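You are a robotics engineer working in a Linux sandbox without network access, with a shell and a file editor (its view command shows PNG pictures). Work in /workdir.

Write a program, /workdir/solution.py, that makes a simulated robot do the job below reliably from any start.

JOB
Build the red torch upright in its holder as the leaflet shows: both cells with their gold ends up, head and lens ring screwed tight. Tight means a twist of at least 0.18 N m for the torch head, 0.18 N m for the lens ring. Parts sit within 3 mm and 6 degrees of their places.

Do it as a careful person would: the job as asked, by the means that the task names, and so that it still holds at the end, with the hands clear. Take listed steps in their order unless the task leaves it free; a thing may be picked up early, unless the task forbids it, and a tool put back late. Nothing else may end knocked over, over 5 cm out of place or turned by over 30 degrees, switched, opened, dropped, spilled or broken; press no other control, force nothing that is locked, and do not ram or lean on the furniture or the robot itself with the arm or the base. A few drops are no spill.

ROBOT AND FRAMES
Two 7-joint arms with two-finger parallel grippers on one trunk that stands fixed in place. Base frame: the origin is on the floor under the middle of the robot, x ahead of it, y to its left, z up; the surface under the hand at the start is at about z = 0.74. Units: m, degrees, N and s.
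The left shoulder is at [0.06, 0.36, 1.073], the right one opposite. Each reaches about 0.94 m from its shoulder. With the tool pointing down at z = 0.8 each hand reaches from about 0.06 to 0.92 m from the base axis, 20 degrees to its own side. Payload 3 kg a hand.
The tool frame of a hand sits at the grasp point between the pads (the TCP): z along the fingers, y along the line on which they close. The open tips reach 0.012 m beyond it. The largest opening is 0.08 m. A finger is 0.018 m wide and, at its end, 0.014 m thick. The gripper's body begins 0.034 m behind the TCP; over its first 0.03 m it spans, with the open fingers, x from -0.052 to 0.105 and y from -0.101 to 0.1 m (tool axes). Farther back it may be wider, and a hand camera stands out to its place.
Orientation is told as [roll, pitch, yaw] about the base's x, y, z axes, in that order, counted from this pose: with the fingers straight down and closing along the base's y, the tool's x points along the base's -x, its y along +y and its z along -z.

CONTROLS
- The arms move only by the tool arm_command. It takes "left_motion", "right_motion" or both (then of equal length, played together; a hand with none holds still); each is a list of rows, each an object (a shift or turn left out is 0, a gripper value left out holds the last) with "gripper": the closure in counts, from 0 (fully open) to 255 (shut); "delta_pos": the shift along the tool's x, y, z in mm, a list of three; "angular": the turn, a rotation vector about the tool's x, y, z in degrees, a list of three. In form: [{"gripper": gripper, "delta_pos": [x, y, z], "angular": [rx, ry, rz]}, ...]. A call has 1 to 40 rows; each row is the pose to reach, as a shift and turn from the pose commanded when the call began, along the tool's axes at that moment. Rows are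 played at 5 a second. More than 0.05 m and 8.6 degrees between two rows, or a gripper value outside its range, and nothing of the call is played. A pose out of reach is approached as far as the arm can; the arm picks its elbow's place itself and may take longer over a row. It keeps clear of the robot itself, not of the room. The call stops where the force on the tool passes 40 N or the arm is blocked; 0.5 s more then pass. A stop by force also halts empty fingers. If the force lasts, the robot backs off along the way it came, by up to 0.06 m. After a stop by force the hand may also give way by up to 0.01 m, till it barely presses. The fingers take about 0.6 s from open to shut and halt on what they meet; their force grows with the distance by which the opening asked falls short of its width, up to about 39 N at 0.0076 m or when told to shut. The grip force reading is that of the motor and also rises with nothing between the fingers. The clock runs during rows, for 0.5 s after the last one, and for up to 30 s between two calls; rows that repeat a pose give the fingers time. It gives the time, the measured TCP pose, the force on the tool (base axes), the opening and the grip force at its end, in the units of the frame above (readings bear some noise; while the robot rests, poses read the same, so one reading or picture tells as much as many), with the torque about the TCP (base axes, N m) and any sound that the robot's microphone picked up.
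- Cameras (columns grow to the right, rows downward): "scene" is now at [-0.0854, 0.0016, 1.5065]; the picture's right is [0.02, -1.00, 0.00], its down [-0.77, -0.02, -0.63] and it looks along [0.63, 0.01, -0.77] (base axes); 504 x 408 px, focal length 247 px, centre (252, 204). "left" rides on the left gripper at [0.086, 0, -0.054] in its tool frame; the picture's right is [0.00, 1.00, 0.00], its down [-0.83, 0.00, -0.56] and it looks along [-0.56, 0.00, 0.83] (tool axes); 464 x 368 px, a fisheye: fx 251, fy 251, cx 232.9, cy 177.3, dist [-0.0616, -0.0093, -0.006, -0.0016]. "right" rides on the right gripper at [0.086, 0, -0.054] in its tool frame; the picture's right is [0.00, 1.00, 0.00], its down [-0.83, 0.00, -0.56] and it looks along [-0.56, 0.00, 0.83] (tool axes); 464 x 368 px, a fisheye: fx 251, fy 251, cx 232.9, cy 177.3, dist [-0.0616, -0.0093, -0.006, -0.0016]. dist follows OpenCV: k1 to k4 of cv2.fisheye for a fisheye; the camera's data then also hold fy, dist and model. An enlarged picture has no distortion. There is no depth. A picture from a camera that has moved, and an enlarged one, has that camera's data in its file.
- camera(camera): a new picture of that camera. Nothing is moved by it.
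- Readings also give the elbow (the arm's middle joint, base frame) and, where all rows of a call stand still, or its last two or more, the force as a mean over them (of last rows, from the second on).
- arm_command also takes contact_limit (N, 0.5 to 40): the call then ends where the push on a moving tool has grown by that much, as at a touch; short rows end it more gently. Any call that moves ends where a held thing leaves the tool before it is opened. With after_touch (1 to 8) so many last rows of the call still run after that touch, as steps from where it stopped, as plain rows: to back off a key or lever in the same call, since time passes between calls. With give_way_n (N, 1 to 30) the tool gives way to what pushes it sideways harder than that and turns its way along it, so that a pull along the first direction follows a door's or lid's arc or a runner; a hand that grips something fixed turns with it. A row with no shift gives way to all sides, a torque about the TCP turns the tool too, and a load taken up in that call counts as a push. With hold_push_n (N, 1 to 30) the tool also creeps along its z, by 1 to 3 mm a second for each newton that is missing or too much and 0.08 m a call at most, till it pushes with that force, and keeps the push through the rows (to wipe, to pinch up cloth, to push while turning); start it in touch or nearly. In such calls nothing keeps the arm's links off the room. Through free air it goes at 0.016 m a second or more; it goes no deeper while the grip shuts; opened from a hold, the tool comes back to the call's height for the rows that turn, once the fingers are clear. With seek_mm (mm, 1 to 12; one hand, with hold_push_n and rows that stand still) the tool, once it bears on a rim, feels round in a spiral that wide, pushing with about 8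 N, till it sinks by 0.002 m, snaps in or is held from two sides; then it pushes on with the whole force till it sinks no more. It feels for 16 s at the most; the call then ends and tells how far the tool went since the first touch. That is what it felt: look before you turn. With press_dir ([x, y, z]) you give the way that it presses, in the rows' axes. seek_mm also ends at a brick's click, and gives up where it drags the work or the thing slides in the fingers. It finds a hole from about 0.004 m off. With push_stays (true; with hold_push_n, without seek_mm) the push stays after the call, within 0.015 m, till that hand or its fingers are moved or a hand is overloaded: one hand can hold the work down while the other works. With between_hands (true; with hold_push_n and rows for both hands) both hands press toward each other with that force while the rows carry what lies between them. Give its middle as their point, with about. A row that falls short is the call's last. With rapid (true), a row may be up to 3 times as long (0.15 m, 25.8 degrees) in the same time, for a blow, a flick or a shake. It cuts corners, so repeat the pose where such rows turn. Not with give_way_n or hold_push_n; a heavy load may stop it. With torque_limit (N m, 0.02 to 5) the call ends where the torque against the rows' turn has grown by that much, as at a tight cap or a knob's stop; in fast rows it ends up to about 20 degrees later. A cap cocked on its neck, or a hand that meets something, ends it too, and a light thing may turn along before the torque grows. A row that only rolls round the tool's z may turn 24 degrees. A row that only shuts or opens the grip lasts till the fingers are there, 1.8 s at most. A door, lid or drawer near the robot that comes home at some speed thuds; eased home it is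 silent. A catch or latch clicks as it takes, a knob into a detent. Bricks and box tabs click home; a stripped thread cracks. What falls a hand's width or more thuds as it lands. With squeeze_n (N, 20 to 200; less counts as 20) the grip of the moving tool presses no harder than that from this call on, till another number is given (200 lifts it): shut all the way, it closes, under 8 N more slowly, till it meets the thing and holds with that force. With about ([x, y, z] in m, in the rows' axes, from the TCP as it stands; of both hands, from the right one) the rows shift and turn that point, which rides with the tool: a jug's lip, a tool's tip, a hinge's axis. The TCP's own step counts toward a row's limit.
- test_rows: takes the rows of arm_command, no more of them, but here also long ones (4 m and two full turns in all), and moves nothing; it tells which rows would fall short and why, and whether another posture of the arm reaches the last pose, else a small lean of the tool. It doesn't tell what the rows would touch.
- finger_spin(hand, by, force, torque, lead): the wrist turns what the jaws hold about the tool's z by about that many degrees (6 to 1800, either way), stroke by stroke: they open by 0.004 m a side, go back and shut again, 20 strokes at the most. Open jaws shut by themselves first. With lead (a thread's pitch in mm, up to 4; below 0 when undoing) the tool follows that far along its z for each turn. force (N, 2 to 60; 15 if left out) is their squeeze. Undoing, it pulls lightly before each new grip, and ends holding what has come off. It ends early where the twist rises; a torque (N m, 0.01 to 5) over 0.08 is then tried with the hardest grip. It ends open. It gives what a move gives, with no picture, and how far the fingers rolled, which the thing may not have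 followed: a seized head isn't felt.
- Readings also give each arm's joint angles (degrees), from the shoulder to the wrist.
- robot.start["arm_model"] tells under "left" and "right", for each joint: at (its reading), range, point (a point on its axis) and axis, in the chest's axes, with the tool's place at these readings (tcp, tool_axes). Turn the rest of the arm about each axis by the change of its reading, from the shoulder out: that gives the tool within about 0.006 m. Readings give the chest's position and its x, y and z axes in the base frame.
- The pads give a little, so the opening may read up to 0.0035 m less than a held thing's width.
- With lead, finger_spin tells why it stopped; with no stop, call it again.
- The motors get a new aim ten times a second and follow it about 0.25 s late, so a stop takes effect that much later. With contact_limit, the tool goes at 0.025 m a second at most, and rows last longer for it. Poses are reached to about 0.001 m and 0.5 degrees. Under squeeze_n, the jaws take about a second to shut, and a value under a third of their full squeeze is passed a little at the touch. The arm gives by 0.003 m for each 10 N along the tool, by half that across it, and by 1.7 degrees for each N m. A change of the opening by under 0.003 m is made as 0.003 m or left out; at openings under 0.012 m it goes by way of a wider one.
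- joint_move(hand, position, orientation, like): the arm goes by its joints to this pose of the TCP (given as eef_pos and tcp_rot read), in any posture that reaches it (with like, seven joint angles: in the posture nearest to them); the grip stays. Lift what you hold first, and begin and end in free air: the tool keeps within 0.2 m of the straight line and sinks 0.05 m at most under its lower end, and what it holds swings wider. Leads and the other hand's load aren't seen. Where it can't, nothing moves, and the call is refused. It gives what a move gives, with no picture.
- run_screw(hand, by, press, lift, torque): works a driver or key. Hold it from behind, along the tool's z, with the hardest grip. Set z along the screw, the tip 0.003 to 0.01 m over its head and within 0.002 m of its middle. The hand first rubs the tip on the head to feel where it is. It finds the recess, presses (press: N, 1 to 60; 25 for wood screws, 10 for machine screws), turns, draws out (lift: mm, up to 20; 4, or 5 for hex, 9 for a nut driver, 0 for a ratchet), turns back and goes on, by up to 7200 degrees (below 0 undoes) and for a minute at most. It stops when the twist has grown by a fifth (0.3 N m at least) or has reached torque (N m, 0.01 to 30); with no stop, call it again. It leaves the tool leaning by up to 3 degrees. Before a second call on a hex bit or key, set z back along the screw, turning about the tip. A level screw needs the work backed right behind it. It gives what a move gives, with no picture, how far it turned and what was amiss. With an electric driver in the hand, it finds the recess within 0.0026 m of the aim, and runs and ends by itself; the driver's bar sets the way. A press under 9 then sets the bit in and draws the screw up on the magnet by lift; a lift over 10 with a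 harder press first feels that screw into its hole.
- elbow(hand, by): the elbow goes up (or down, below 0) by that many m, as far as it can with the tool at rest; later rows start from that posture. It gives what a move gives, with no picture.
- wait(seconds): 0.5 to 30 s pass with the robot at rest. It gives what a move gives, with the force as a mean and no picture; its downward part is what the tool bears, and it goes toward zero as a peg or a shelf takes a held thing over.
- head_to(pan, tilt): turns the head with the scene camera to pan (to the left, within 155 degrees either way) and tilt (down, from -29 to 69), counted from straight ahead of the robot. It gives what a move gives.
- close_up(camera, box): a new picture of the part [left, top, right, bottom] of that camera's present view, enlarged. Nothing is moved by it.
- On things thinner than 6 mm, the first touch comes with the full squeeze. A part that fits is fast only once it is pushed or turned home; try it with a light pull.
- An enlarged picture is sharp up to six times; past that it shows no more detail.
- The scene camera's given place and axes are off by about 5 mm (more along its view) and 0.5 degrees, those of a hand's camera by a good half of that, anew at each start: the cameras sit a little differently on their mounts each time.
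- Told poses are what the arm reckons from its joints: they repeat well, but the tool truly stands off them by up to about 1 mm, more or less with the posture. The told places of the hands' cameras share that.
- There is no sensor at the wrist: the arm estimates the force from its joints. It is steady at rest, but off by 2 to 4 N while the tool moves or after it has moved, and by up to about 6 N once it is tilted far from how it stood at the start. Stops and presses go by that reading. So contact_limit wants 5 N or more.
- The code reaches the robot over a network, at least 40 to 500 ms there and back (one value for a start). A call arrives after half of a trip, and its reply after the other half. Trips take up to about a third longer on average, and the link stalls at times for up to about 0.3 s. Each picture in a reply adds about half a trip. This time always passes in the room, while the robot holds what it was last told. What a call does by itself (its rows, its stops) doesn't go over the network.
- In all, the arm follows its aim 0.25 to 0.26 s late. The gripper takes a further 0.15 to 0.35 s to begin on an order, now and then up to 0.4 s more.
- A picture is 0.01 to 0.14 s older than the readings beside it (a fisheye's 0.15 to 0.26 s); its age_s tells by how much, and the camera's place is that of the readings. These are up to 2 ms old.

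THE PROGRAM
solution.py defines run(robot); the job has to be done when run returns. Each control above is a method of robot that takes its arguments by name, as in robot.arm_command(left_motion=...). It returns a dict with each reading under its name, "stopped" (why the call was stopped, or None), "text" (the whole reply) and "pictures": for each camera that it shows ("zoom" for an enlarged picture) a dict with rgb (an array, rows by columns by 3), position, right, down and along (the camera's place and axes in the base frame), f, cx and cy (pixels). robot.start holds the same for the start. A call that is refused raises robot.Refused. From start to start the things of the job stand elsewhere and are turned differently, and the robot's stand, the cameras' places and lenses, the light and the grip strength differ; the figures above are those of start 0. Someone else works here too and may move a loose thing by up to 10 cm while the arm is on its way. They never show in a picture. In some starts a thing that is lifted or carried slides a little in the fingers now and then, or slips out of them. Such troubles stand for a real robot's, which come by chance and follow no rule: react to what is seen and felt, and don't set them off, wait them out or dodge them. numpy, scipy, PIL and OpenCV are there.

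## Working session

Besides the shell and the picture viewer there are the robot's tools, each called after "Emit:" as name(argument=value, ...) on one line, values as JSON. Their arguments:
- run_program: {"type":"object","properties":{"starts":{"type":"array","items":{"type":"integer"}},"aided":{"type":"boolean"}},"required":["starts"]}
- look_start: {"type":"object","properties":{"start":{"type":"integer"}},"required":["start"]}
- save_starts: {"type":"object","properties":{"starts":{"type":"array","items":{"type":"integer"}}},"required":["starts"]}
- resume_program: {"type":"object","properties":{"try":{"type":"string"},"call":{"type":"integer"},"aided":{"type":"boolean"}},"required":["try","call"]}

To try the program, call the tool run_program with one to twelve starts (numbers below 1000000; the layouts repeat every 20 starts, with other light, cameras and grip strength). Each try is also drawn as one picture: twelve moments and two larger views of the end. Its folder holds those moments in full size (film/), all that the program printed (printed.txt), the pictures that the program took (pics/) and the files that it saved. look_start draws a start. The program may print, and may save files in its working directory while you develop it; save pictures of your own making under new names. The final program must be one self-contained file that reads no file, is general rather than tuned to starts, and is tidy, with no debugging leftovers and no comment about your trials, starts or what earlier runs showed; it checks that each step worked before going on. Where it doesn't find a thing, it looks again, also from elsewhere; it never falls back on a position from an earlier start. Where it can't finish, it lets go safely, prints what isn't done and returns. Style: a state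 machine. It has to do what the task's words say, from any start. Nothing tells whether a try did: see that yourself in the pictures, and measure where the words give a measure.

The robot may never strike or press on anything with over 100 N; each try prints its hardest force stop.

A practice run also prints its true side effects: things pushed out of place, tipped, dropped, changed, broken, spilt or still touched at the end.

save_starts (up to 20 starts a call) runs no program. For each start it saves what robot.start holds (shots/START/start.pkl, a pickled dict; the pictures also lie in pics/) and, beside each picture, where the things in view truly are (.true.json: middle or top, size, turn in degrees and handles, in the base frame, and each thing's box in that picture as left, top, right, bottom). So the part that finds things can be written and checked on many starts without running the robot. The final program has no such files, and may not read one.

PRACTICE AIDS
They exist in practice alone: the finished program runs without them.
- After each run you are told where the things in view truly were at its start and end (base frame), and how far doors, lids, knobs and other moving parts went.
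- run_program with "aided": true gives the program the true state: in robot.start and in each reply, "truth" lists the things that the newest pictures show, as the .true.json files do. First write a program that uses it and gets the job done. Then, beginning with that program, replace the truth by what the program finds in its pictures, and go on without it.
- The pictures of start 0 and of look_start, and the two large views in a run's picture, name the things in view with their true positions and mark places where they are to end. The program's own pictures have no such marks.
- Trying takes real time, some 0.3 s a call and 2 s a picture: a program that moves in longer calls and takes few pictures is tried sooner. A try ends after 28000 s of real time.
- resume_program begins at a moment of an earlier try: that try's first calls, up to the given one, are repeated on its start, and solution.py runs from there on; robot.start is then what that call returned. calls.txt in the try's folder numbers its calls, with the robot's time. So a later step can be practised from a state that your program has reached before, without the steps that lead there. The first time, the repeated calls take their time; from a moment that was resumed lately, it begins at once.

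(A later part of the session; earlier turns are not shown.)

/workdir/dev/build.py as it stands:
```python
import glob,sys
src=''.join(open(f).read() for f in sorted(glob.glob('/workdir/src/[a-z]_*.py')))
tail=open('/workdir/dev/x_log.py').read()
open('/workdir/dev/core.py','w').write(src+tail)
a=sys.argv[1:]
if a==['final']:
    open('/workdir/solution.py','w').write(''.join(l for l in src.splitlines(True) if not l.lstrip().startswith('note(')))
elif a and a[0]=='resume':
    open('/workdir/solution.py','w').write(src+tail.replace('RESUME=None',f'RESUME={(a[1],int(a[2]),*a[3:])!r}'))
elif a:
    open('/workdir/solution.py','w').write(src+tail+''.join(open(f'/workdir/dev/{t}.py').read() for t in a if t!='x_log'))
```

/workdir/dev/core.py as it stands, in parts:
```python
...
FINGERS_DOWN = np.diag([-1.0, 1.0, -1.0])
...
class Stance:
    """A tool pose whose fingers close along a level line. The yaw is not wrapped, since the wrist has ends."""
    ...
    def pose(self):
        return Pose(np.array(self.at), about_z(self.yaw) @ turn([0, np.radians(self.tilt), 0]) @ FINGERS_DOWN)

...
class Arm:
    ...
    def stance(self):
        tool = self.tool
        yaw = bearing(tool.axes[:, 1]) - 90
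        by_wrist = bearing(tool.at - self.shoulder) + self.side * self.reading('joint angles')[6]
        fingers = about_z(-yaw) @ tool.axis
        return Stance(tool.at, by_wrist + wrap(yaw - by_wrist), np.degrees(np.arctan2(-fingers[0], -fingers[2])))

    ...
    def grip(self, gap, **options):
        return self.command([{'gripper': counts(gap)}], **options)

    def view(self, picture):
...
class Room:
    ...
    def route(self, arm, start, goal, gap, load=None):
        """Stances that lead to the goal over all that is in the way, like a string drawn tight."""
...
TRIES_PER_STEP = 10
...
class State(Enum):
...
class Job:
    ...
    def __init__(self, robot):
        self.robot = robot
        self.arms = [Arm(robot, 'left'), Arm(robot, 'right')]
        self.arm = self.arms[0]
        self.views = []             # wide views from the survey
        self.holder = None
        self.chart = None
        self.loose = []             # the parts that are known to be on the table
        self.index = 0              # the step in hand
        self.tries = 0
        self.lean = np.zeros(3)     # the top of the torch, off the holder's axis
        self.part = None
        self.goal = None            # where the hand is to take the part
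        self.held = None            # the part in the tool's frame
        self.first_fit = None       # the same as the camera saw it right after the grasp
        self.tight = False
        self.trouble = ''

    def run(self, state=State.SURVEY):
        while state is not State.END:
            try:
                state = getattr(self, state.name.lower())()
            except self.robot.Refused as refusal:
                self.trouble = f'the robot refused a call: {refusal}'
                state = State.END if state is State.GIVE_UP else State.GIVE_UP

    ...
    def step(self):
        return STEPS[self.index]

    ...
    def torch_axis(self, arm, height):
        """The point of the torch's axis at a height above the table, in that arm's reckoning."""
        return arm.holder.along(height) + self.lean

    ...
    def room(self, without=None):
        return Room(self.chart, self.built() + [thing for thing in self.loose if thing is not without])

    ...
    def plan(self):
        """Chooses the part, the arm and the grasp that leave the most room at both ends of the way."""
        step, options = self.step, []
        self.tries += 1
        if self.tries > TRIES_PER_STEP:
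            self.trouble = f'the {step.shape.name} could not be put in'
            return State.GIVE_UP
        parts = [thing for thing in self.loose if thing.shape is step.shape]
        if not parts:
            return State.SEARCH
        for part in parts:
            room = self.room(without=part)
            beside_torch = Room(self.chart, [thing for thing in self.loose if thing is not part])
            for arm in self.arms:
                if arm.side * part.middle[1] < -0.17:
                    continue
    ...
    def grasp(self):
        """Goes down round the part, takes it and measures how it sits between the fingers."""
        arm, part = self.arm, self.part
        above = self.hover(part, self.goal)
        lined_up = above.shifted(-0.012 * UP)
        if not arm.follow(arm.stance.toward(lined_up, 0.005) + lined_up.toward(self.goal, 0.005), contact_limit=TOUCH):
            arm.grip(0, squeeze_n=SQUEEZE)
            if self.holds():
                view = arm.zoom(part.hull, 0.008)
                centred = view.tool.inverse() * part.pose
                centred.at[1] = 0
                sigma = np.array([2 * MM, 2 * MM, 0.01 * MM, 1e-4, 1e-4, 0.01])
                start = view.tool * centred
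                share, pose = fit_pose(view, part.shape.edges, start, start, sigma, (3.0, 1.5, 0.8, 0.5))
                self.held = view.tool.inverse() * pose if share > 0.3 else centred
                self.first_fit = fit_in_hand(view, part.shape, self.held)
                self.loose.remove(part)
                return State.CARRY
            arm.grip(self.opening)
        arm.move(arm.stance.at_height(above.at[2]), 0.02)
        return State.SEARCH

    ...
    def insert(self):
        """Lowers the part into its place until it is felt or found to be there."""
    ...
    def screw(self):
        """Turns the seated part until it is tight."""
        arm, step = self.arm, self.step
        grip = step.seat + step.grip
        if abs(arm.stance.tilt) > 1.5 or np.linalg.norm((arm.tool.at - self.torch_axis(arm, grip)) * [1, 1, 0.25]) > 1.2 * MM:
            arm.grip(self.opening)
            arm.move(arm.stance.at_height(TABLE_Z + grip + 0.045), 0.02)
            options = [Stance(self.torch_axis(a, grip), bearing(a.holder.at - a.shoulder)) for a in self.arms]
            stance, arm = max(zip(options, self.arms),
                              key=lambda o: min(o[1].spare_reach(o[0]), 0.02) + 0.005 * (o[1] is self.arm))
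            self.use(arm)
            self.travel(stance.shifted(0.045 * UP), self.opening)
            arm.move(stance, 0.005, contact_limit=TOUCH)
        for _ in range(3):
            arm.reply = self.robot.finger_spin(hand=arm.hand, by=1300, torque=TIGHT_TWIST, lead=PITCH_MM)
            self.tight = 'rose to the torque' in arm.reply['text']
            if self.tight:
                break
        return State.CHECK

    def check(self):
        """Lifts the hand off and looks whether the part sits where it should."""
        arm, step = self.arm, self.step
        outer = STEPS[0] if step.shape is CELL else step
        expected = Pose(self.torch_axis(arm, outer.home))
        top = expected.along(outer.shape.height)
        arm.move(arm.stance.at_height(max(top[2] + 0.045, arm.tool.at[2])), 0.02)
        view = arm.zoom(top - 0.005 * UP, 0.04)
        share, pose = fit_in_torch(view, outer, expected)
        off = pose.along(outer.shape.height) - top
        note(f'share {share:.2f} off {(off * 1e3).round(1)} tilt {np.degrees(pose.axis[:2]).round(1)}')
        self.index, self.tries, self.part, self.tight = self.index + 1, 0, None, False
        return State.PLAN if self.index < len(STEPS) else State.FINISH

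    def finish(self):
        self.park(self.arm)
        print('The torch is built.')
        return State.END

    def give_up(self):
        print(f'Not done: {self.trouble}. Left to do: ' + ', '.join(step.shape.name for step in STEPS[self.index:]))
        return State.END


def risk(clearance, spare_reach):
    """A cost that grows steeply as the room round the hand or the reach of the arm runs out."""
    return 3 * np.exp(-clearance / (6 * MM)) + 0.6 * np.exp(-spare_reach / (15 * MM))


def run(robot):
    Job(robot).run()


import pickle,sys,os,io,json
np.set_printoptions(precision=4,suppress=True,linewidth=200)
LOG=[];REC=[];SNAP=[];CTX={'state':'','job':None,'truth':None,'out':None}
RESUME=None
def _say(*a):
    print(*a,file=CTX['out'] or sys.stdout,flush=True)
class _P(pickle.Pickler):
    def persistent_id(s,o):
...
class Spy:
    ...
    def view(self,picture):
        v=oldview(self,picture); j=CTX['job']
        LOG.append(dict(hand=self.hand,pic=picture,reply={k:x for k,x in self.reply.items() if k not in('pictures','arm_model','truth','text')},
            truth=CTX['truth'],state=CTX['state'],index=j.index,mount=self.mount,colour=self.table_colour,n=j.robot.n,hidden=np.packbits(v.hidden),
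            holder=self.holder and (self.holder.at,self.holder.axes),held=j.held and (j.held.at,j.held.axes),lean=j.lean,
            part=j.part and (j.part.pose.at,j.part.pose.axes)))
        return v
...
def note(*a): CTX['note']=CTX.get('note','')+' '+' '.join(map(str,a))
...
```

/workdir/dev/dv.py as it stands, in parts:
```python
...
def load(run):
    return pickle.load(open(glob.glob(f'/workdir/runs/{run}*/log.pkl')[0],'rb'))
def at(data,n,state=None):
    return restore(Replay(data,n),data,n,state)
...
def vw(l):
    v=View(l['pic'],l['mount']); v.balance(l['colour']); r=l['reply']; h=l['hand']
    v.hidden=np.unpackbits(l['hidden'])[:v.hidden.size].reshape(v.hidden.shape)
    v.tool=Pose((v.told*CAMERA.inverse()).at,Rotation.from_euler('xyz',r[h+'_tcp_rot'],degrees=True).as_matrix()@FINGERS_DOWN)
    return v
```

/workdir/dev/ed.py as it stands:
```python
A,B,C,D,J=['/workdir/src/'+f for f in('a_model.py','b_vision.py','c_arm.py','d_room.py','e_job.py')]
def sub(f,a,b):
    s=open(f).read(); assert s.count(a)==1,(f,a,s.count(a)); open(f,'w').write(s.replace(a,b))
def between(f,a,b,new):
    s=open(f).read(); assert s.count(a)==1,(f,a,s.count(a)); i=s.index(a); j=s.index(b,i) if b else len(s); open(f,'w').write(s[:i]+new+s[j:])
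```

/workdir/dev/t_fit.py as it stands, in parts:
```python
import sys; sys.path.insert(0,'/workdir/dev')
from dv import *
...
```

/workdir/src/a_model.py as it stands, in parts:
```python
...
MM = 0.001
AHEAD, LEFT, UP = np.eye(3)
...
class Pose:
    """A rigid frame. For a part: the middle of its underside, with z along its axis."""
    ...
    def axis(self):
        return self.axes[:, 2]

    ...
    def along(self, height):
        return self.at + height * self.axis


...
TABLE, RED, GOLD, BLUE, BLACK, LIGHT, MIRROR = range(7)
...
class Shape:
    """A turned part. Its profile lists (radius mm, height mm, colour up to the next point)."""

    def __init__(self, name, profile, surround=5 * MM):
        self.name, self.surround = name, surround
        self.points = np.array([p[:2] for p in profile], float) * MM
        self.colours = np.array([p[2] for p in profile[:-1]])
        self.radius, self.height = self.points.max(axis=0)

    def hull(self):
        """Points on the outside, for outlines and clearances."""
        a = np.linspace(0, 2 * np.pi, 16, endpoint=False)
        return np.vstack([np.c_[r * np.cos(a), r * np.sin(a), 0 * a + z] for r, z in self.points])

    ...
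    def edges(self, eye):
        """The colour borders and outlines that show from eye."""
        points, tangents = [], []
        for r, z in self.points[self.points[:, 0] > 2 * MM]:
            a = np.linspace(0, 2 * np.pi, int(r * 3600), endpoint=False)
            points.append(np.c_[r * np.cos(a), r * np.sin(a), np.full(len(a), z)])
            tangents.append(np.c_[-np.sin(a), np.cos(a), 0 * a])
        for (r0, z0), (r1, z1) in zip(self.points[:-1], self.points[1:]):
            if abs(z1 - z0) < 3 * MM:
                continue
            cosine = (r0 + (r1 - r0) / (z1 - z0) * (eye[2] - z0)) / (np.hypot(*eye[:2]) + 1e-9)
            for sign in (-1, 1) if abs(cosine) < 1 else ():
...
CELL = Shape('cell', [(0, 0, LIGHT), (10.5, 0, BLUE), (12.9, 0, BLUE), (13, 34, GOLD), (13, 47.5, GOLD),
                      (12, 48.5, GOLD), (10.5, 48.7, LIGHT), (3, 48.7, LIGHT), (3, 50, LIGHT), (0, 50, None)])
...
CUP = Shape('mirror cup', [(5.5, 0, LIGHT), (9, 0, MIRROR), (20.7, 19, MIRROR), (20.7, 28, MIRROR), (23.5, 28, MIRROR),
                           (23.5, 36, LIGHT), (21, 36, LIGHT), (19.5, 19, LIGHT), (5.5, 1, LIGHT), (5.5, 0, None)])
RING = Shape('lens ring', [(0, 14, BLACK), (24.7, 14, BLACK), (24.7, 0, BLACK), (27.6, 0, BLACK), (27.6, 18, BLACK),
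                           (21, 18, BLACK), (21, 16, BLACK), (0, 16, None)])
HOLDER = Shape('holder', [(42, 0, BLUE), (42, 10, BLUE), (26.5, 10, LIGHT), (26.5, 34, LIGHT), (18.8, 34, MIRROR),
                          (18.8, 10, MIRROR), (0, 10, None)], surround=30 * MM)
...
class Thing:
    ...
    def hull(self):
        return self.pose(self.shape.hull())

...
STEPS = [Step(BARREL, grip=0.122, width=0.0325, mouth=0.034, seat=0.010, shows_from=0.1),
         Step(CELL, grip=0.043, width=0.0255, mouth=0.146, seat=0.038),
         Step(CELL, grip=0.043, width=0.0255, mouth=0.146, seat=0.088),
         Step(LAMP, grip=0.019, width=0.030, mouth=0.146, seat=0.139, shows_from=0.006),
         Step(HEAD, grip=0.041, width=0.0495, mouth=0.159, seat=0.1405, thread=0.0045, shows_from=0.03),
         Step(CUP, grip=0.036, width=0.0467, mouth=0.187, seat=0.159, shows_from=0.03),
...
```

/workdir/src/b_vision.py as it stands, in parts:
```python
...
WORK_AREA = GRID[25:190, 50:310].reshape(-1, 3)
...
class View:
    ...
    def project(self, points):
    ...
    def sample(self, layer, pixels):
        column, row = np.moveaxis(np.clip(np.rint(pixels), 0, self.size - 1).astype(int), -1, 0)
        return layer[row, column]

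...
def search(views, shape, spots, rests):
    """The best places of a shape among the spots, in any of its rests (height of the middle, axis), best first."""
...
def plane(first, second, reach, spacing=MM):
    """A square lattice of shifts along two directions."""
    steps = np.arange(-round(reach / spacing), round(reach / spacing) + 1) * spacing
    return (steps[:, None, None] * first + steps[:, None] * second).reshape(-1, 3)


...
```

View /workdir/view/a.png

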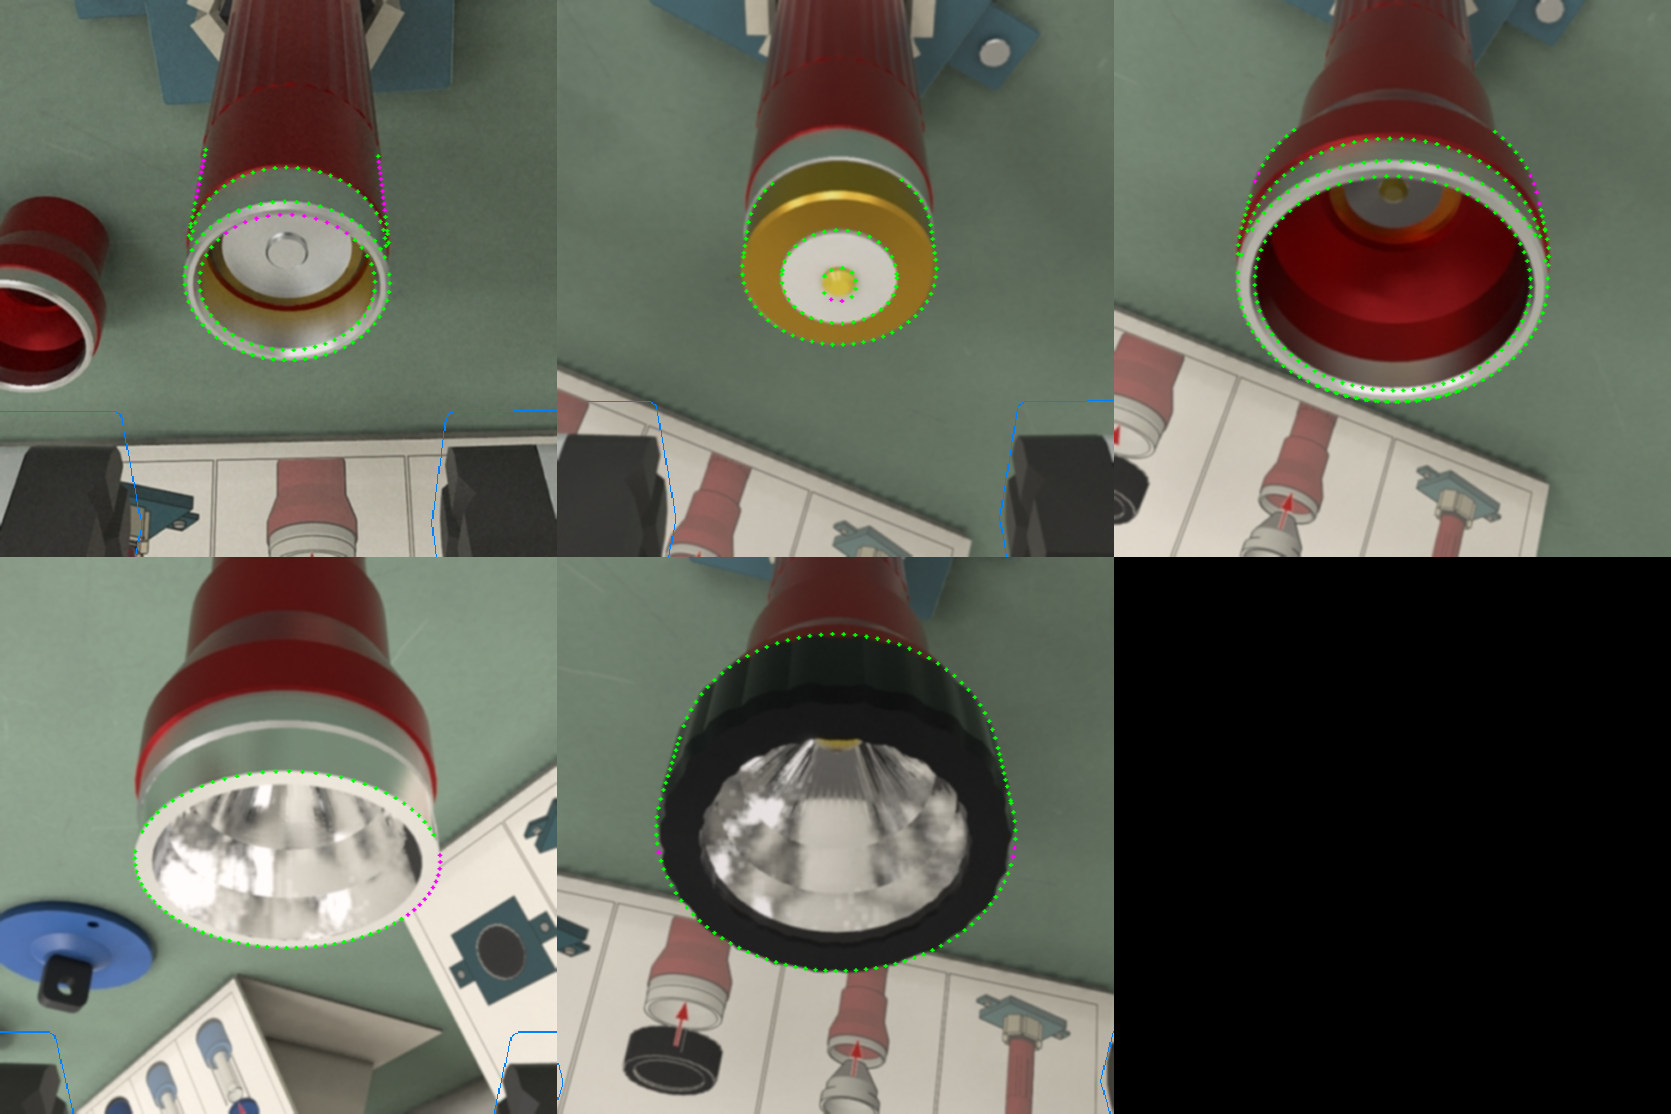

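```bash
cd /workdir && python3 - <<'E'
import sys; sys.path.insert(0,'/workdir/dev')
from t_fit import *
R0=Shape('r',[(24.7, 0, BLACK), (27.6, 0, BLACK), (27.6, 18, BLACK), (21, 18, BLACK), (21, 15, BLACK),(24.7, 15, BLACK), (24.7, 0, None)])
for s in (0,1,3,4,6,8):
    D=load(f'017_start{s}'); vs=[vw(l) for l in D['log'][:4]]
    print(s,[[f'{f:.2f}@{p.at[0]:.2f},{p.at[1]:.2f}' for f,p in search(vs,R,WORK_AREA,[(R.height/2,UP)])[:2]] for R in(RING,R0)])
E
python3 - <<'E'
import sys; sys.path.insert(0,'/workdir/dev')
from ed import *
between(J,"        note(f'share {share:.2f} off","    def finish(self):",'''        note(f'share {share:.2f} off {(off * 1e3).round(1)} tilt {np.degrees(pose.axis[:2]).round(1)}')
        done, self.done = self.done, False
        in_line = share > 0.45 and np.hypot(*off[:2]) < 3 * MM and pose.axis[2] > np.cos(np.radians(5))
        if step.shape is CELL:
            upper_end = view.project(self.torch_axis(arm, STEPS[2].home + CELL.height) + plane(AHEAD, LEFT, 3 * MM))
            if view.sample(view.image, upper_end).max(axis=1).mean() > 0.8:
                return self.advance(3)
            return self.advance(2) if done and self.index == 1 else State.SEARCH
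        if in_line and abs(off[2]) < 2.5 * MM and (done or not step.thread):
            return self.advance(self.index + 1)
        if not self.may_try_again():
            return State.GIVE_UP
        if in_line and step.thread and off[2] < step.thread + 2.5 * MM:
            return State.SCREW
        if share > 0.6:
            self.part = Thing(step.shape, pose)
            self.goal = Stance(pose.along(step.grip), arm.stance.yaw)
            return State.GRASP
        return State.SEARCH

    def advance(self, index):
        self.index, self.tries, self.part = index, 0, None
        return State.PLAN if index < len(STEPS) else State.FINISH

    def may_try_again(self):
        self.tries += 1
        self.trouble = f'the {self.step.shape.name} could not be put in its place'
        return self.tries <= TRIES_PER_STEP

''')
sub(J,"""        self.tries += 1
        if self.tries > TRIES_PER_STEP:
            self.trouble = f'the {step.shape.name} could not be put in'
            return State.GIVE_UP
""","""        if not self.may_try_again():
            return State.GIVE_UP
""")
sub(J,"        self.tight = False\n","        self.done = False           # the hand felt the step go through\n")
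sub(J,"""            self.tight = 'rose to the torque' in arm.reply['text']
            if self.tight:""","""            self.done = 'rose to the torque' in arm.reply['text']
            if self.done:""")
sub(J,"""                arm.grip(self.opening)
                return State.CHECK""","""                arm.grip(self.opening)
                self.done = True
                return State.CHECK""")
sub(J,"                self.loose.remove(part)\n","                self.loose = [thing for thing in self.loose if thing is not part]\n")
E
python3 dev/build.py x_log; python3 - <<'E'
import sys; sys.path.insert(0,'/workdir/dev')
from dv import *
D=load('017_start8')
j,st=at(D,21); j.done=False
t=time.time(); 
try: j.run(st)
except Diverged as e: print(e,time.time()-t)
arm=j.arm; room=j.room(); t=time.time()
p=room.route(arm,Stance(np.array([.688,.184,.783]),-36),Stance(np.array([.68,-.07,.95]),-50),.03,Pose(np.array([0,0,.043]),FINGERS_DOWN)(CELL.hull()))
print(time.time()-t); print(np.array([[*s.at,s.yaw] for s in p]))
E
```

```text
0 [['0.74@0.56,-0.10', '0.41@0.63,0.28'], ['0.68@0.56,-0.10', '0.30@0.55,-0.06']]
1 [['0.73@0.57,-0.13', '0.33@0.38,0.16'], ['0.71@0.57,-0.13', '0.34@0.40,0.17']]
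3 [['0.61@0.48,-0.25', '0.33@0.38,0.16'], ['0.58@0.48,-0.25', '0.34@0.40,0.17']]
4 [['0.56@0.39,-0.15', '0.34@0.34,0.13'], ['0.72@0.39,-0.15', '0.31@0.35,0.15']]
6 [['0.53@0.66,-0.22', '0.32@0.66,-0.19'], ['0.63@0.66,-0.22', '0.26@0.66,-0.20']]
8 [['0.55@0.68,-0.32', '0.31@0.43,0.18'], ['0.65@0.68,-0.32', '0.29@0.44,0.17']]
22 74s PLAN->APPROACH barrel left at [0.512 0.028 0.862] yaw -36 tilt 0 clear 110 spare 222
arm_command {'left_motion': [{'delta_pos': [8.838590417850622, 19.811122513211597, 2.7792131666914965], 'angular vs (23, 'camera') 0.49262094497680664
0.011604785919189453
[[  0.688    0.184    0.8    -36.    ]
 [  0.688    0.184    0.817  -36.    ]
 [  0.688    0.184    0.834  -36.    ]
 [  0.688    0.184    0.851  -36.    ]
 [  0.688    0.184    0.851  -36.    ]
 [  0.6873   0.1609   0.86   -37.2727]
 [  0.6865   0.1378   0.869  -38.5455]
 [  0.6858   0.1147   0.8779 -39.8182]
 [  0.6851   0.0916   0.8869 -41.0909]
 [  0.6844   0.0685   0.8959 -42.3636]
 [  0.6836   0.0455   0.9049 -43.6364]
 [  0.6829   0.0224   0.9139 -44.9091]
 [  0.6822  -0.0007   0.9229 -46.1818]
 [  0.6815  -0.0238   0.932  -47.4545]
 [  0.6807  -0.0469   0.941  -48.7273]
 [  0.68    -0.07     0.95   -50.    ]]
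```

```bash
cd /workdir && python3 - <<'E'
import sys; sys.path.insert(0,'/workdir/dev')
from ed import *
between(A,"RING = Shape(","HOLDER = Shape","""RING = Shape('lens ring', [(24.7, 0, BLACK), (27.6, 0, BLACK), (27.6, 18, BLACK), (21, 18, BLACK), (21, 15, BLACK),
                           (24.7, 15, BLACK), (24.7, 0, None)], dim_within=25 * MM)
""")
sub(A,"""    def __init__(self, name, profile, surround=5 * MM):
        self.name, self.surround = name, surround""","""    def __init__(self, name, profile, surround=5 * MM, dim_within=2 * MM):
        self.name = name
        self.surround = surround        # how far out from its outline the table shows
        self.dim_within = dim_within    # edges within this radius are too faint to be of use""")
sub(A,"self.points[self.points[:, 0] > 2 * MM]","self.points[self.points[:, 0] > self.dim_within]")
sub(A,"(5.5, 1, LIGHT), (5.5, 0, None)])","(5.5, 1, LIGHT), (5.5, 0, None)],\n            dim_within=6 * MM)")
E
python3 dev/build.py x_log; python3 dev/t_fit.py 017 | tail -2
```

```text
mirror cup 0:0.71(-1.6,-0.2) 3:1.00(-1.1,-1.5) 8:0.72(0.8,0.4)
lens ring 0:0.79(-0.5,-1.4) 3:0.77(0.8,-1.6)
```

Emit:
run_program(starts=[1,2,4,5,6,7,8,9,10,11,12,13], aided=true)

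```text
start 1: the program ran to its end; ended at 432 s after 152 calls; force stops 0; side effects: none; picture: runs/018_start1/film.png
truly, at the start (base frame, m): torch barrel middle [0.499, -0.051, 0.808], turned -113.0 degrees; round cell middle [0.629, 0.114, 0.765], turned -12.0 degrees; round cell middle [0.695, -0.108, 0.765], turned 158.0 degrees; lamp insert middle [0.711, 0.133, 0.75], turned 90.0 degrees; mirror cup middle [0.682, 0.034, 0.758], turned -135.0 degrees; torch head middle [0.444, -0.223, 0.765], turned 7.0 degrees; lens ring middle [0.568, -0.128, 0.749], turned 21.0 degrees; lantern globe middle [0.54, -0.375, 0.782], turned -90.0 degrees; diffuser middle [0.53, -0.48, 0.775], turned -90.0 degrees; leaflet middle [0.9, 0.035, 0.873], turned -102.0 degrees; lantern hood middle [0.69, -0.41, 0.763], turned -90.0 degrees; thumb nut middle [0.5, -0.57, 0.748], turned -90.0 degrees; lantern base middle [0.63, -0.6, 0.815], turned -90.0 degrees; thumb nut middle [0.5, -0.63, 0.748], turned -90.0 degrees
truly, at the end (base frame, m): torch barrel middle [0.63, -0.02, 0.818], turned -88.0 degrees; mirror cup middle [0.631, -0.02, 0.917], turned -125.0 degrees; torch head middle [0.63, -0.02, 0.901], turned -6.0 degrees; lens ring middle [0.63, -0.02, 0.929], turned 16.0 degrees; lantern globe middle [0.54, -0.375, 0.782], turned -90.0 degrees; diffuser middle [0.53, -0.48, 0.775], turned -90.0 degrees; lantern hood middle [0.69, -0.41, 0.763], turned -90.0 degrees; lantern base middle [0.63, -0.6, 0.815], turned -90.0 degrees; thumb nut middle [0.5, -0.57, 0.748], turned -90.0 degrees
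The torch is built.

start 2: the program ran to its end; ended at 488 s after 179 calls; force stops 0; side effects: none; picture: runs/018_start2/film.png
truly, at the start (base frame, m): torch barrel middle [0.408, 0.288, 0.808], turned 126.0 degrees; round cell middle [0.42, -0.046, 0.765], turned 15.0 degrees; round cell middle [0.584, 0.188, 0.765], turned -160.0 degrees; lamp insert middle [0.383, 0.041, 0.75], turned -66.0 degrees; mirror cup middle [0.487, 0.089, 0.758], turned -31.0 degrees; torch head middle [0.566, -0.14, 0.765], turned 84.0 degrees; lens ring middle [0.57, -0.055, 0.749], turned 35.0 degrees; lantern globe middle [0.44, -0.325, 0.782], turned -90.0 degrees; lantern hood middle [0.59, -0.36, 0.763], turned -90.0 degrees; diffuser middle [0.43, -0.43, 0.775], turned -90.0 degrees; leaflet middle [0.801, 0.058, 0.873], turned -105.0 degrees
truly, at the end (base frame, m): torch barrel middle [0.53, 0.03, 0.818], turned 90.0 degrees; mirror cup middle [0.53, 0.03, 0.917], turned -31.0 degrees; torch head middle [0.53, 0.03, 0.901], turned 66.0 degrees; lens ring middle [0.53, 0.03, 0.929], turned 28.0 degrees; lantern hood middle [0.59, -0.36, 0.763], turned -90.0 degrees; lantern globe middle [0.44, -0.325, 0.782], turned -90.0 degrees; diffuser middle [0.43, -0.43, 0.775], turned -90.0 degrees; lantern base middle [0.53, -0.55, 0.815], turned -90.0 degrees; leaflet middle [0.799, -0.55, 0.873], turned -90.0 degrees; thumb nut middle [0.4, -0.52, 0.748], turned -90.0 degrees; leaflet middle [0.801, 0.058, 0.873], turned -105.0 degrees
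The torch is built.

start 4: the program ran to its end; ended at 441 s after 146 calls; force stops 0; side effects: none; picture: runs/018_start4/film.png
truly, at the start (base frame, m): torch barrel middle [0.692, -0.141, 0.808], turned -75.0 degrees; round cell middle [0.67, 0.195, 0.765], turned 37.0 degrees; round cell middle [0.657, 0.013, 0.765], turned 148.0 degrees; lamp insert middle [0.463, -0.025, 0.75], turned -6.0 degrees; mirror cup middle [0.666, -0.269, 0.758], turned 162.0 degrees; torch head middle [0.545, -0.229, 0.765], turned -31.0 degrees; lens ring middle [0.391, -0.148, 0.749], turned -156.0 degrees; lantern globe middle [0.49, -0.425, 0.782], turned -90.0 degrees; diffuser middle [0.48, -0.53, 0.775], turned -90.0 degrees; lantern hood middle [0.64, -0.46, 0.763], turned -90.0 degrees; thumb nut middle [0.45, -0.62, 0.748], turned -90.0 degrees; leaflet middle [0.874, -0.08, 0.873], turned -91.0 degrees
truly, at the end (base frame, m): torch barrel middle [0.58, -0.07, 0.818], turned -89.0 degrees; lamp insert middle [0.58, -0.07, 0.889], turned -10.0 degrees; mirror cup middle [0.581, -0.071, 0.917], turned 166.0 degrees; torch head middle [0.58, -0.07, 0.901], turned -44.0 degrees; lens ring middle [0.58, -0.07, 0.929], turned -168.0 degrees; lantern globe middle [0.49, -0.425, 0.782], turned -90.0 degrees; lantern hood middle [0.64, -0.46, 0.763], turned -90.0 degrees; diffuser middle [0.48, -0.53, 0.775], turned -90.0 degrees; lantern base middle [0.58, -0.65, 0.815], turned -90.0 degrees
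The torch is built.

start 5: the program ran to its end; ended at 459 s after 163 calls; force stops 0; side effects: none; picture: runs/018_start5/film.png
truly, at the start (base frame, m): torch barrel middle [0.621, 0.164, 0.808], turned -156.0 degrees; round cell middle [0.642, 0.084, 0.765], turned -39.0 degrees; round cell middle [0.471, 0.039, 0.765], turned 96.0 degrees; lamp insert middle [0.465, 0.179, 0.75], turned -6.0 degrees; mirror cup middle [0.557, -0.089, 0.758], turned 125.0 degrees; torch head middle [0.734, -0.285, 0.765], turned 162.0 degrees; lens ring middle [0.504, -0.207, 0.749], turned 109.0 degrees; lantern globe middle [0.49, -0.375, 0.782], turned -90.0 degrees; lantern hood middle [0.64, -0.41, 0.763], turned -90.0 degrees; diffuser middle [0.48, -0.48, 0.775], turned -90.0 degrees; leaflet middle [0.829, 0.019, 0.873], turned -84.0 degrees; thumb nut middle [0.45, -0.57, 0.748], turned -90.0 degrees; lantern base middle [0.58, -0.6, 0.815], turned -90.0 degrees
truly, at the end (base frame, m): torch barrel middle [0.58, -0.02, 0.818], turned -150.0 degrees; lamp insert middle [0.58, -0.019, 0.889], turned -9.0 degrees; mirror cup middle [0.58, -0.02, 0.917], turned 132.0 degrees; torch head middle [0.58, -0.02, 0.901], turned 163.0 degrees; lens ring middle [0.58, -0.02, 0.929], turned 107.0 degrees; lantern globe middle [0.49, -0.375, 0.782], turned -90.0 degrees; lantern hood middle [0.64, -0.41, 0.763], turned -90.0 degrees; diffuser middle [0.48, -0.48, 0.775], turned -90.0 degrees; lantern base middle [0.58, -0.6, 0.815], turned -90.0 degrees; thumb nut middle [0.45, -0.57, 0.748], turned -90.0 degrees; leaflet middle [0.849, -0.6, 0.873], turned -90.0 degrees
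The torch is built.

start 6: the program ran to its end; ended at 176 s after 116 calls; force stops 0; side effects: none; picture: runs/018_start6/film.png
truly, at the start (base frame, m): torch barrel middle [0.62, 0.134, 0.808], turned -80.0 degrees; round cell middle [0.557, 0.221, 0.765], turned -167.0 degrees; round cell middle [0.797, 0.295, 0.765], turned 27.0 degrees; lamp insert middle [0.799, -0.074, 0.75], turned -67.0 degrees; mirror cup middle [0.716, 0.177, 0.758], turned -13.0 degrees; torch head middle [0.601, -0.123, 0.765], turned -147.0 degrees; lens ring middle [0.66, -0.217, 0.749], turned -164.0 degrees; lantern globe middle [0.64, -0.325, 0.782], turned -90.0 degrees; diffuser middle [0.63, -0.43, 0.775], turned -90.0 degrees
truly, at the end (base frame, m): torch barrel middle [0.73, 0.03, 0.818], turned -90.0 degrees; round cell middle [0.621, 0.182, 0.753], turned -106.0 degrees; lamp insert middle [0.799, -0.074, 0.75], turned -67.0 degrees; mirror cup middle [0.716, 0.177, 0.758], turned -13.0 degrees; torch head middle [0.601, -0.123, 0.765], turned -147.0 degrees; lens ring middle [0.66, -0.217, 0.749], turned -164.0 degrees; lantern globe middle [0.64, -0.325, 0.782], turned -90.0 degrees; lantern hood middle [0.79, -0.36, 0.763], turned -90.0 degrees; diffuser middle [0.63, -0.43, 0.775], turned -90.0 degrees; lantern base middle [0.73, -0.55, 0.815], turned -90.0 degrees; thumb nut middle [0.6, -0.52, 0.748], turned -90.0 degrees; thumb nut middle [0.6, -0.58, 0.748], turned -90.0 degrees
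Not done: the cell was not found. Left to do: cell, lamp insert, head, mirror cup, lens ring

start 7: the program ran to its end; ended at 76 s after 25 calls; force stops 0; side effects: none; picture: runs/018_start7/film.png
truly, at the start (base frame, m): torch barrel middle [0.68, 0.045, 0.808], turned 169.0 degrees; round cell middle [0.775, 0.057, 0.765], turned 178.0 degrees; round cell middle [0.745, 0.25, 0.765], turned 21.0 degrees; lamp insert middle [0.614, 0.111, 0.75], turned -24.0 degrees; mirror cup middle [0.513, -0.247, 0.758], turned 48.0 degrees; torch head middle [0.677, -0.195, 0.765], turned -134.0 degrees; lens ring middle [0.592, -0.127, 0.749], turned 72.0 degrees; lantern globe middle [0.59, -0.425, 0.782], turned -90.0 degrees; diffuser middle [0.58, -0.53, 0.775], turned -90.0 degrees; lantern hood middle [0.74, -0.46, 0.763], turned -90.0 degrees
truly, at the end (base frame, m): torch barrel middle [0.68, 0.045, 0.808], turned 169.0 degrees; round cell middle [0.775, 0.057, 0.765], turned 178.0 degrees; round cell middle [0.745, 0.25, 0.765], turned 21.0 degrees; lamp insert middle [0.614, 0.111, 0.75], turned -24.0 degrees; mirror cup middle [0.513, -0.247, 0.758], turned 48.0 degrees; torch head middle [0.677, -0.195, 0.765], turned -134.0 degrees; lens ring middle [0.592, -0.127, 0.749], turned 72.0 degrees; lantern hood middle [0.74, -0.46, 0.763], turned -90.0 degrees; lantern globe middle [0.59, -0.425, 0.782], turned -90.0 degrees; diffuser middle [0.58, -0.53, 0.775], turned -90.0 degrees; lantern base middle [0.68, -0.65, 0.815], turned -90.0 degrees; thumb nut middle [0.55, -0.62, 0.748], turned -90.0 degrees; leaflet middle [0.949, -0.65, 0.873], turned -90.0 degrees; thumb nut middle [0.55, -0.68, 0.748], turned -90.0 degrees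; burnt bulb middle [0.67, -0.775, 0.767], turned -90.0 degrees; bulb middle [0.58, -0.785, 0.767], turned -90.0 degrees
Not done: the right camera could not be matched to the holder. Left to do: barrel, cell, cell, lamp insert, head, mirror cup, lens ring

start 8: the program ran to its end; ended at 254 s after 131 calls; force stops 0; side effects: none; picture: runs/018_start8/film.png
truly, at the start (base frame, m): torch barrel middle [0.513, 0.028, 0.808], turned 66.0 degrees; round cell middle [0.702, 0.096, 0.765], turned 33.0 degrees; round cell middle [0.688, 0.185, 0.765], turned 131.0 degrees; lamp insert middle [0.627, 0.051, 0.75], turned 59.0 degrees; mirror cup middle [0.715, -0.131, 0.758], turned 177.0 degrees; torch head middle [0.568, -0.045, 0.765], turned 92.0 degrees; lens ring middle [0.684, -0.321, 0.749], turned -175.0 degrees; lantern globe middle [0.59, -0.425, 0.782], turned -90.0 degrees; diffuser middle [0.58, -0.53, 0.775], turned -90.0 degrees; lantern hood middle [0.74, -0.46, 0.763], turned -90.0 degrees; thumb nut middle [0.55, -0.62, 0.748], turned -90.0 degrees
truly, at the end (base frame, m): 
Not done: the head was not found. Left to do: head, mirror cup, lens ring

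start 9: the program ran to its end; ended at 199 s after 111 calls; force stops 0; side effects: none; picture: runs/018_start9/film.png
truly, at the start (base frame, m): torch barrel middle [0.469, -0.119, 0.808], turned -177.0 degrees; round cell middle [0.443, -0.063, 0.765], turned 25.0 degrees; round cell middle [0.558, 0.013, 0.765], turned -31.0 degrees; lamp insert middle [0.682, 0.033, 0.75], turned 158.0 degrees; mirror cup middle [0.586, -0.232, 0.758], turned -169.0 degrees; torch head middle [0.6, 0.097, 0.765], turned -175.0 degrees; lens ring middle [0.56, -0.319, 0.749], turned -117.0 degrees; lantern globe middle [0.49, -0.425, 0.782], turned -90.0 degrees; diffuser middle [0.48, -0.53, 0.775], turned -90.0 degrees; lantern hood middle [0.64, -0.46, 0.763], turned -90.0 degrees; leaflet middle [0.842, -0.021, 0.873], turned -89.0 degrees; thumb nut middle [0.45, -0.62, 0.748], turned -90.0 degrees; lantern base middle [0.58, -0.65, 0.815], turned -90.0 degrees; thumb nut middle [0.45, -0.68, 0.748], turned -90.0 degrees
truly, at the end (base frame, m): torch barrel middle [0.58, -0.07, 0.818], turned -150.0 degrees; round cell middle [0.496, -0.055, 0.753], turned 102.0 degrees; lamp insert middle [0.682, 0.033, 0.75], turned 158.0 degrees; mirror cup middle [0.586, -0.232, 0.758], turned -169.0 degrees; torch head middle [0.6, 0.097, 0.765], turned -175.0 degrees; lens ring middle [0.56, -0.319, 0.749], turned -117.0 degrees; leaflet middle [0.842, -0.021, 0.873], turned -89.0 degrees; lantern hood middle [0.64, -0.46, 0.763], turned -90.0 degrees; lantern globe middle [0.49, -0.425, 0.782], turned -90.0 degrees; diffuser middle [0.48, -0.53, 0.775], turned -90.0 degrees
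Not done: the cell was not found. Left to do: cell, lamp insert, head, mirror cup, lens ring

start 10: the program ran to its end; ended at 155 s after 92 calls; force stops 0; side effects: none; picture: runs/018_start10/film.png
truly, at the start (base frame, m): torch barrel middle [0.47, -0.124, 0.808], turned -110.0 degrees; round cell middle [0.749, -0.155, 0.765], turned 172.0 degrees; round cell middle [0.516, 0.174, 0.765], turned 142.0 degrees; lamp insert middle [0.636, 0.109, 0.75], turned 77.0 degrees; mirror cup middle [0.573, -0.165, 0.758], turned -99.0 degrees; torch head middle [0.478, -0.025, 0.765], turned 151.0 degrees; lens ring middle [0.515, -0.277, 0.749], turned -15.0 degrees; lantern globe middle [0.54, -0.425, 0.782], turned -90.0 degrees; lantern hood middle [0.69, -0.46, 0.763], turned -90.0 degrees; diffuser middle [0.53, -0.53, 0.775], turned -90.0 degrees; thumb nut middle [0.5, -0.62, 0.748], turned -90.0 degrees; lantern base middle [0.63, -0.65, 0.815], turned -90.0 degrees
truly, at the end (base frame, m): torch barrel middle [0.63, -0.07, 0.818], turned -90.0 degrees; round cell middle [0.561, 0.15, 0.753], turned 152.0 degrees; lamp insert middle [0.636, 0.109, 0.75], turned 77.0 degrees; mirror cup middle [0.573, -0.165, 0.758], turned -99.0 degrees; torch head middle [0.478, -0.025, 0.765], turned 151.0 degrees; lens ring middle [0.515, -0.277, 0.749], turned -15.0 degrees; leaflet middle [0.921, -0.076, 0.873], turned -94.0 degrees; lantern globe middle [0.54, -0.425, 0.782], turned -90.0 degrees; lantern hood middle [0.69, -0.46, 0.763], turned -90.0 degrees; diffuser middle [0.53, -0.53, 0.775], turned -90.0 degrees
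Not done: the cell was not found. Left to do: cell, lamp insert, head, mirror cup, lens ring

start 11: the program ran to its end; ended at 452 s after 148 calls; force stops 0; side effects: none; picture: runs/018_start11/film.png
truly, at the start (base frame, m): torch barrel middle [0.54, -0.127, 0.808], turned -72.0 degrees; round cell middle [0.608, -0.184, 0.765], turned -115.0 degrees; round cell middle [0.665, -0.163, 0.765], turned -66.0 degrees; lamp insert middle [0.693, 0.061, 0.75], turned 98.0 degrees; mirror cup middle [0.767, 0.003, 0.758], turned 82.0 degrees; torch head middle [0.761, -0.324, 0.765], turned -121.0 degrees; lens ring middle [0.632, -0.328, 0.749], turned 44.0 degrees; lantern globe middle [0.59, -0.425, 0.782], turned -90.0 degrees; diffuser middle [0.58, -0.53, 0.775], turned -90.0 degrees; thumb nut middle [0.55, -0.62, 0.748], turned -90.0 degrees; lantern hood middle [0.74, -0.46, 0.763], turned -90.0 degrees; leaflet middle [0.973, -0.033, 0.873], turned -106.0 degrees; thumb nut middle [0.55, -0.68, 0.748], turned -90.0 degrees
truly, at the end (base frame, m): torch barrel middle [0.68, -0.07, 0.818], turned -90.0 degrees; mirror cup middle [0.68, -0.07, 0.917], turned 87.0 degrees; torch head middle [0.68, -0.07, 0.901], turned -130.0 degrees; lens ring middle [0.68, -0.07, 0.929], turned 38.0 degrees; lantern globe middle [0.59, -0.425, 0.782], turned -90.0 degrees; diffuser middle [0.58, -0.53, 0.775], turned -90.0 degrees; lantern hood middle [0.74, -0.46, 0.763], turned -90.0 degrees; thumb nut middle [0.55, -0.62, 0.748], turned -90.0 degrees; lantern base middle [0.68, -0.65, 0.815], turned -90.0 degrees
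The torch is built.

start 12: the program ran to its end; ended at 380 s after 151 calls; force stops 0; side effects: none; picture: runs/018_start12/film.png
truly, at the start (base frame, m): torch barrel middle [0.651, -0.083, 0.808], turned 51.0 degrees; round cell middle [0.579, 0.138, 0.765], turned -149.0 degrees; round cell middle [0.668, 0.365, 0.765], turned 14.0 degrees; lamp insert middle [0.633, 0.206, 0.75], turned 63.0 degrees; mirror cup middle [0.527, -0.187, 0.758], turned 34.0 degrees; torch head middle [0.507, -0.091, 0.765], turned -86.0 degrees; lens ring middle [0.729, 0.05, 0.749], turned 41.0 degrees; lantern globe middle [0.54, -0.325, 0.782], turned -90.0 degrees; diffuser middle [0.53, -0.43, 0.775], turned -90.0 degrees; lantern hood middle [0.69, -0.36, 0.763], turned -90.0 degrees; thumb nut middle [0.5, -0.52, 0.748], turned -90.0 degrees; lantern base middle [0.63, -0.55, 0.815], turned -90.0 degrees; thumb nut middle [0.5, -0.58, 0.748], turned -90.0 degrees
truly, at the end (base frame, m): torch barrel middle [0.63, 0.03, 0.818], turned 31.0 degrees; lamp insert middle [0.631, 0.03, 0.889], turned 70.0 degrees; mirror cup middle [0.63, 0.03, 0.917], turned 24.0 degrees; torch head middle [0.63, 0.03, 0.901], turned -99.0 degrees; lens ring middle [0.63, 0.03, 0.929], turned 25.0 degrees; lantern globe middle [0.54, -0.325, 0.782], turned -90.0 degrees; diffuser middle [0.53, -0.43, 0.775], turned -90.0 degrees; lantern hood middle [0.69, -0.36, 0.763], turned -90.0 degrees; lantern base middle [0.63, -0.55, 0.815], turned -90.0 degrees; thumb nut middle [0.5, -0.52, 0.748], turned -90.0 degrees; thumb nut middle [0.5, -0.58, 0.748], turned -90.0 degrees; leaflet middle [0.899, -0.55, 0.873], turned -90.0 degrees
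The torch is built.

start 13: the program ran to its end; ended at 100 s after 54 calls; force stops 0; side effects: ht barrel is still touched; picture: runs/018_start13/film.png
truly, at the start (base frame, m): torch barrel middle [0.793, 0.07, 0.808], turned 69.0 degrees; round cell middle [0.697, -0.196, 0.765], turned 2.0 degrees; round cell middle [0.669, 0.222, 0.765], turned -22.0 degrees; lamp insert middle [0.726, 0.285, 0.75], turned 171.0 degrees; mirror cup middle [0.681, 0.095, 0.758], turned -176.0 degrees; torch head middle [0.84, -0.1, 0.765], turned -21.0 degrees; lens ring middle [0.615, -0.092, 0.749], turned 19.0 degrees; lantern globe middle [0.64, -0.375, 0.782], turned -90.0 degrees; diffuser middle [0.63, -0.48, 0.775], turned -90.0 degrees
truly, at the end (base frame, m): torch barrel middle [0.729, -0.021, 0.857], turned 93.0 degrees; round cell middle [0.697, -0.196, 0.765], turned 2.0 degrees; round cell middle [0.669, 0.222, 0.765], turned -22.0 degrees; lamp insert middle [0.726, 0.285, 0.75], turned 171.0 degrees; mirror cup middle [0.681, 0.095, 0.758], turned -176.0 degrees; torch head middle [0.84, -0.1, 0.765], turned -21.0 degrees; lens ring middle [0.615, -0.092, 0.749], turned 19.0 degrees; lantern globe middle [0.64, -0.375, 0.782], turned -90.0 degrees; leaflet middle [1.035, 0.025, 0.873], turned -83.0 degrees; diffuser middle [0.63, -0.48, 0.775], turned -90.0 degrees; lantern hood middle [0.79, -0.41, 0.763], turned -90.0 degrees; thumb nut middle [0.6, -0.57, 0.748], turned -90.0 degrees; lantern base middle [0.73, -0.6, 0.815], turned -90.0 degrees; thumb nut middle [0.6, -0.63, 0.748], turned -90.0 degrees
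Not done: the barrel does not go in. Left to do: barrel, cell, cell, lamp insert, head, mirror cup, lens ring
```

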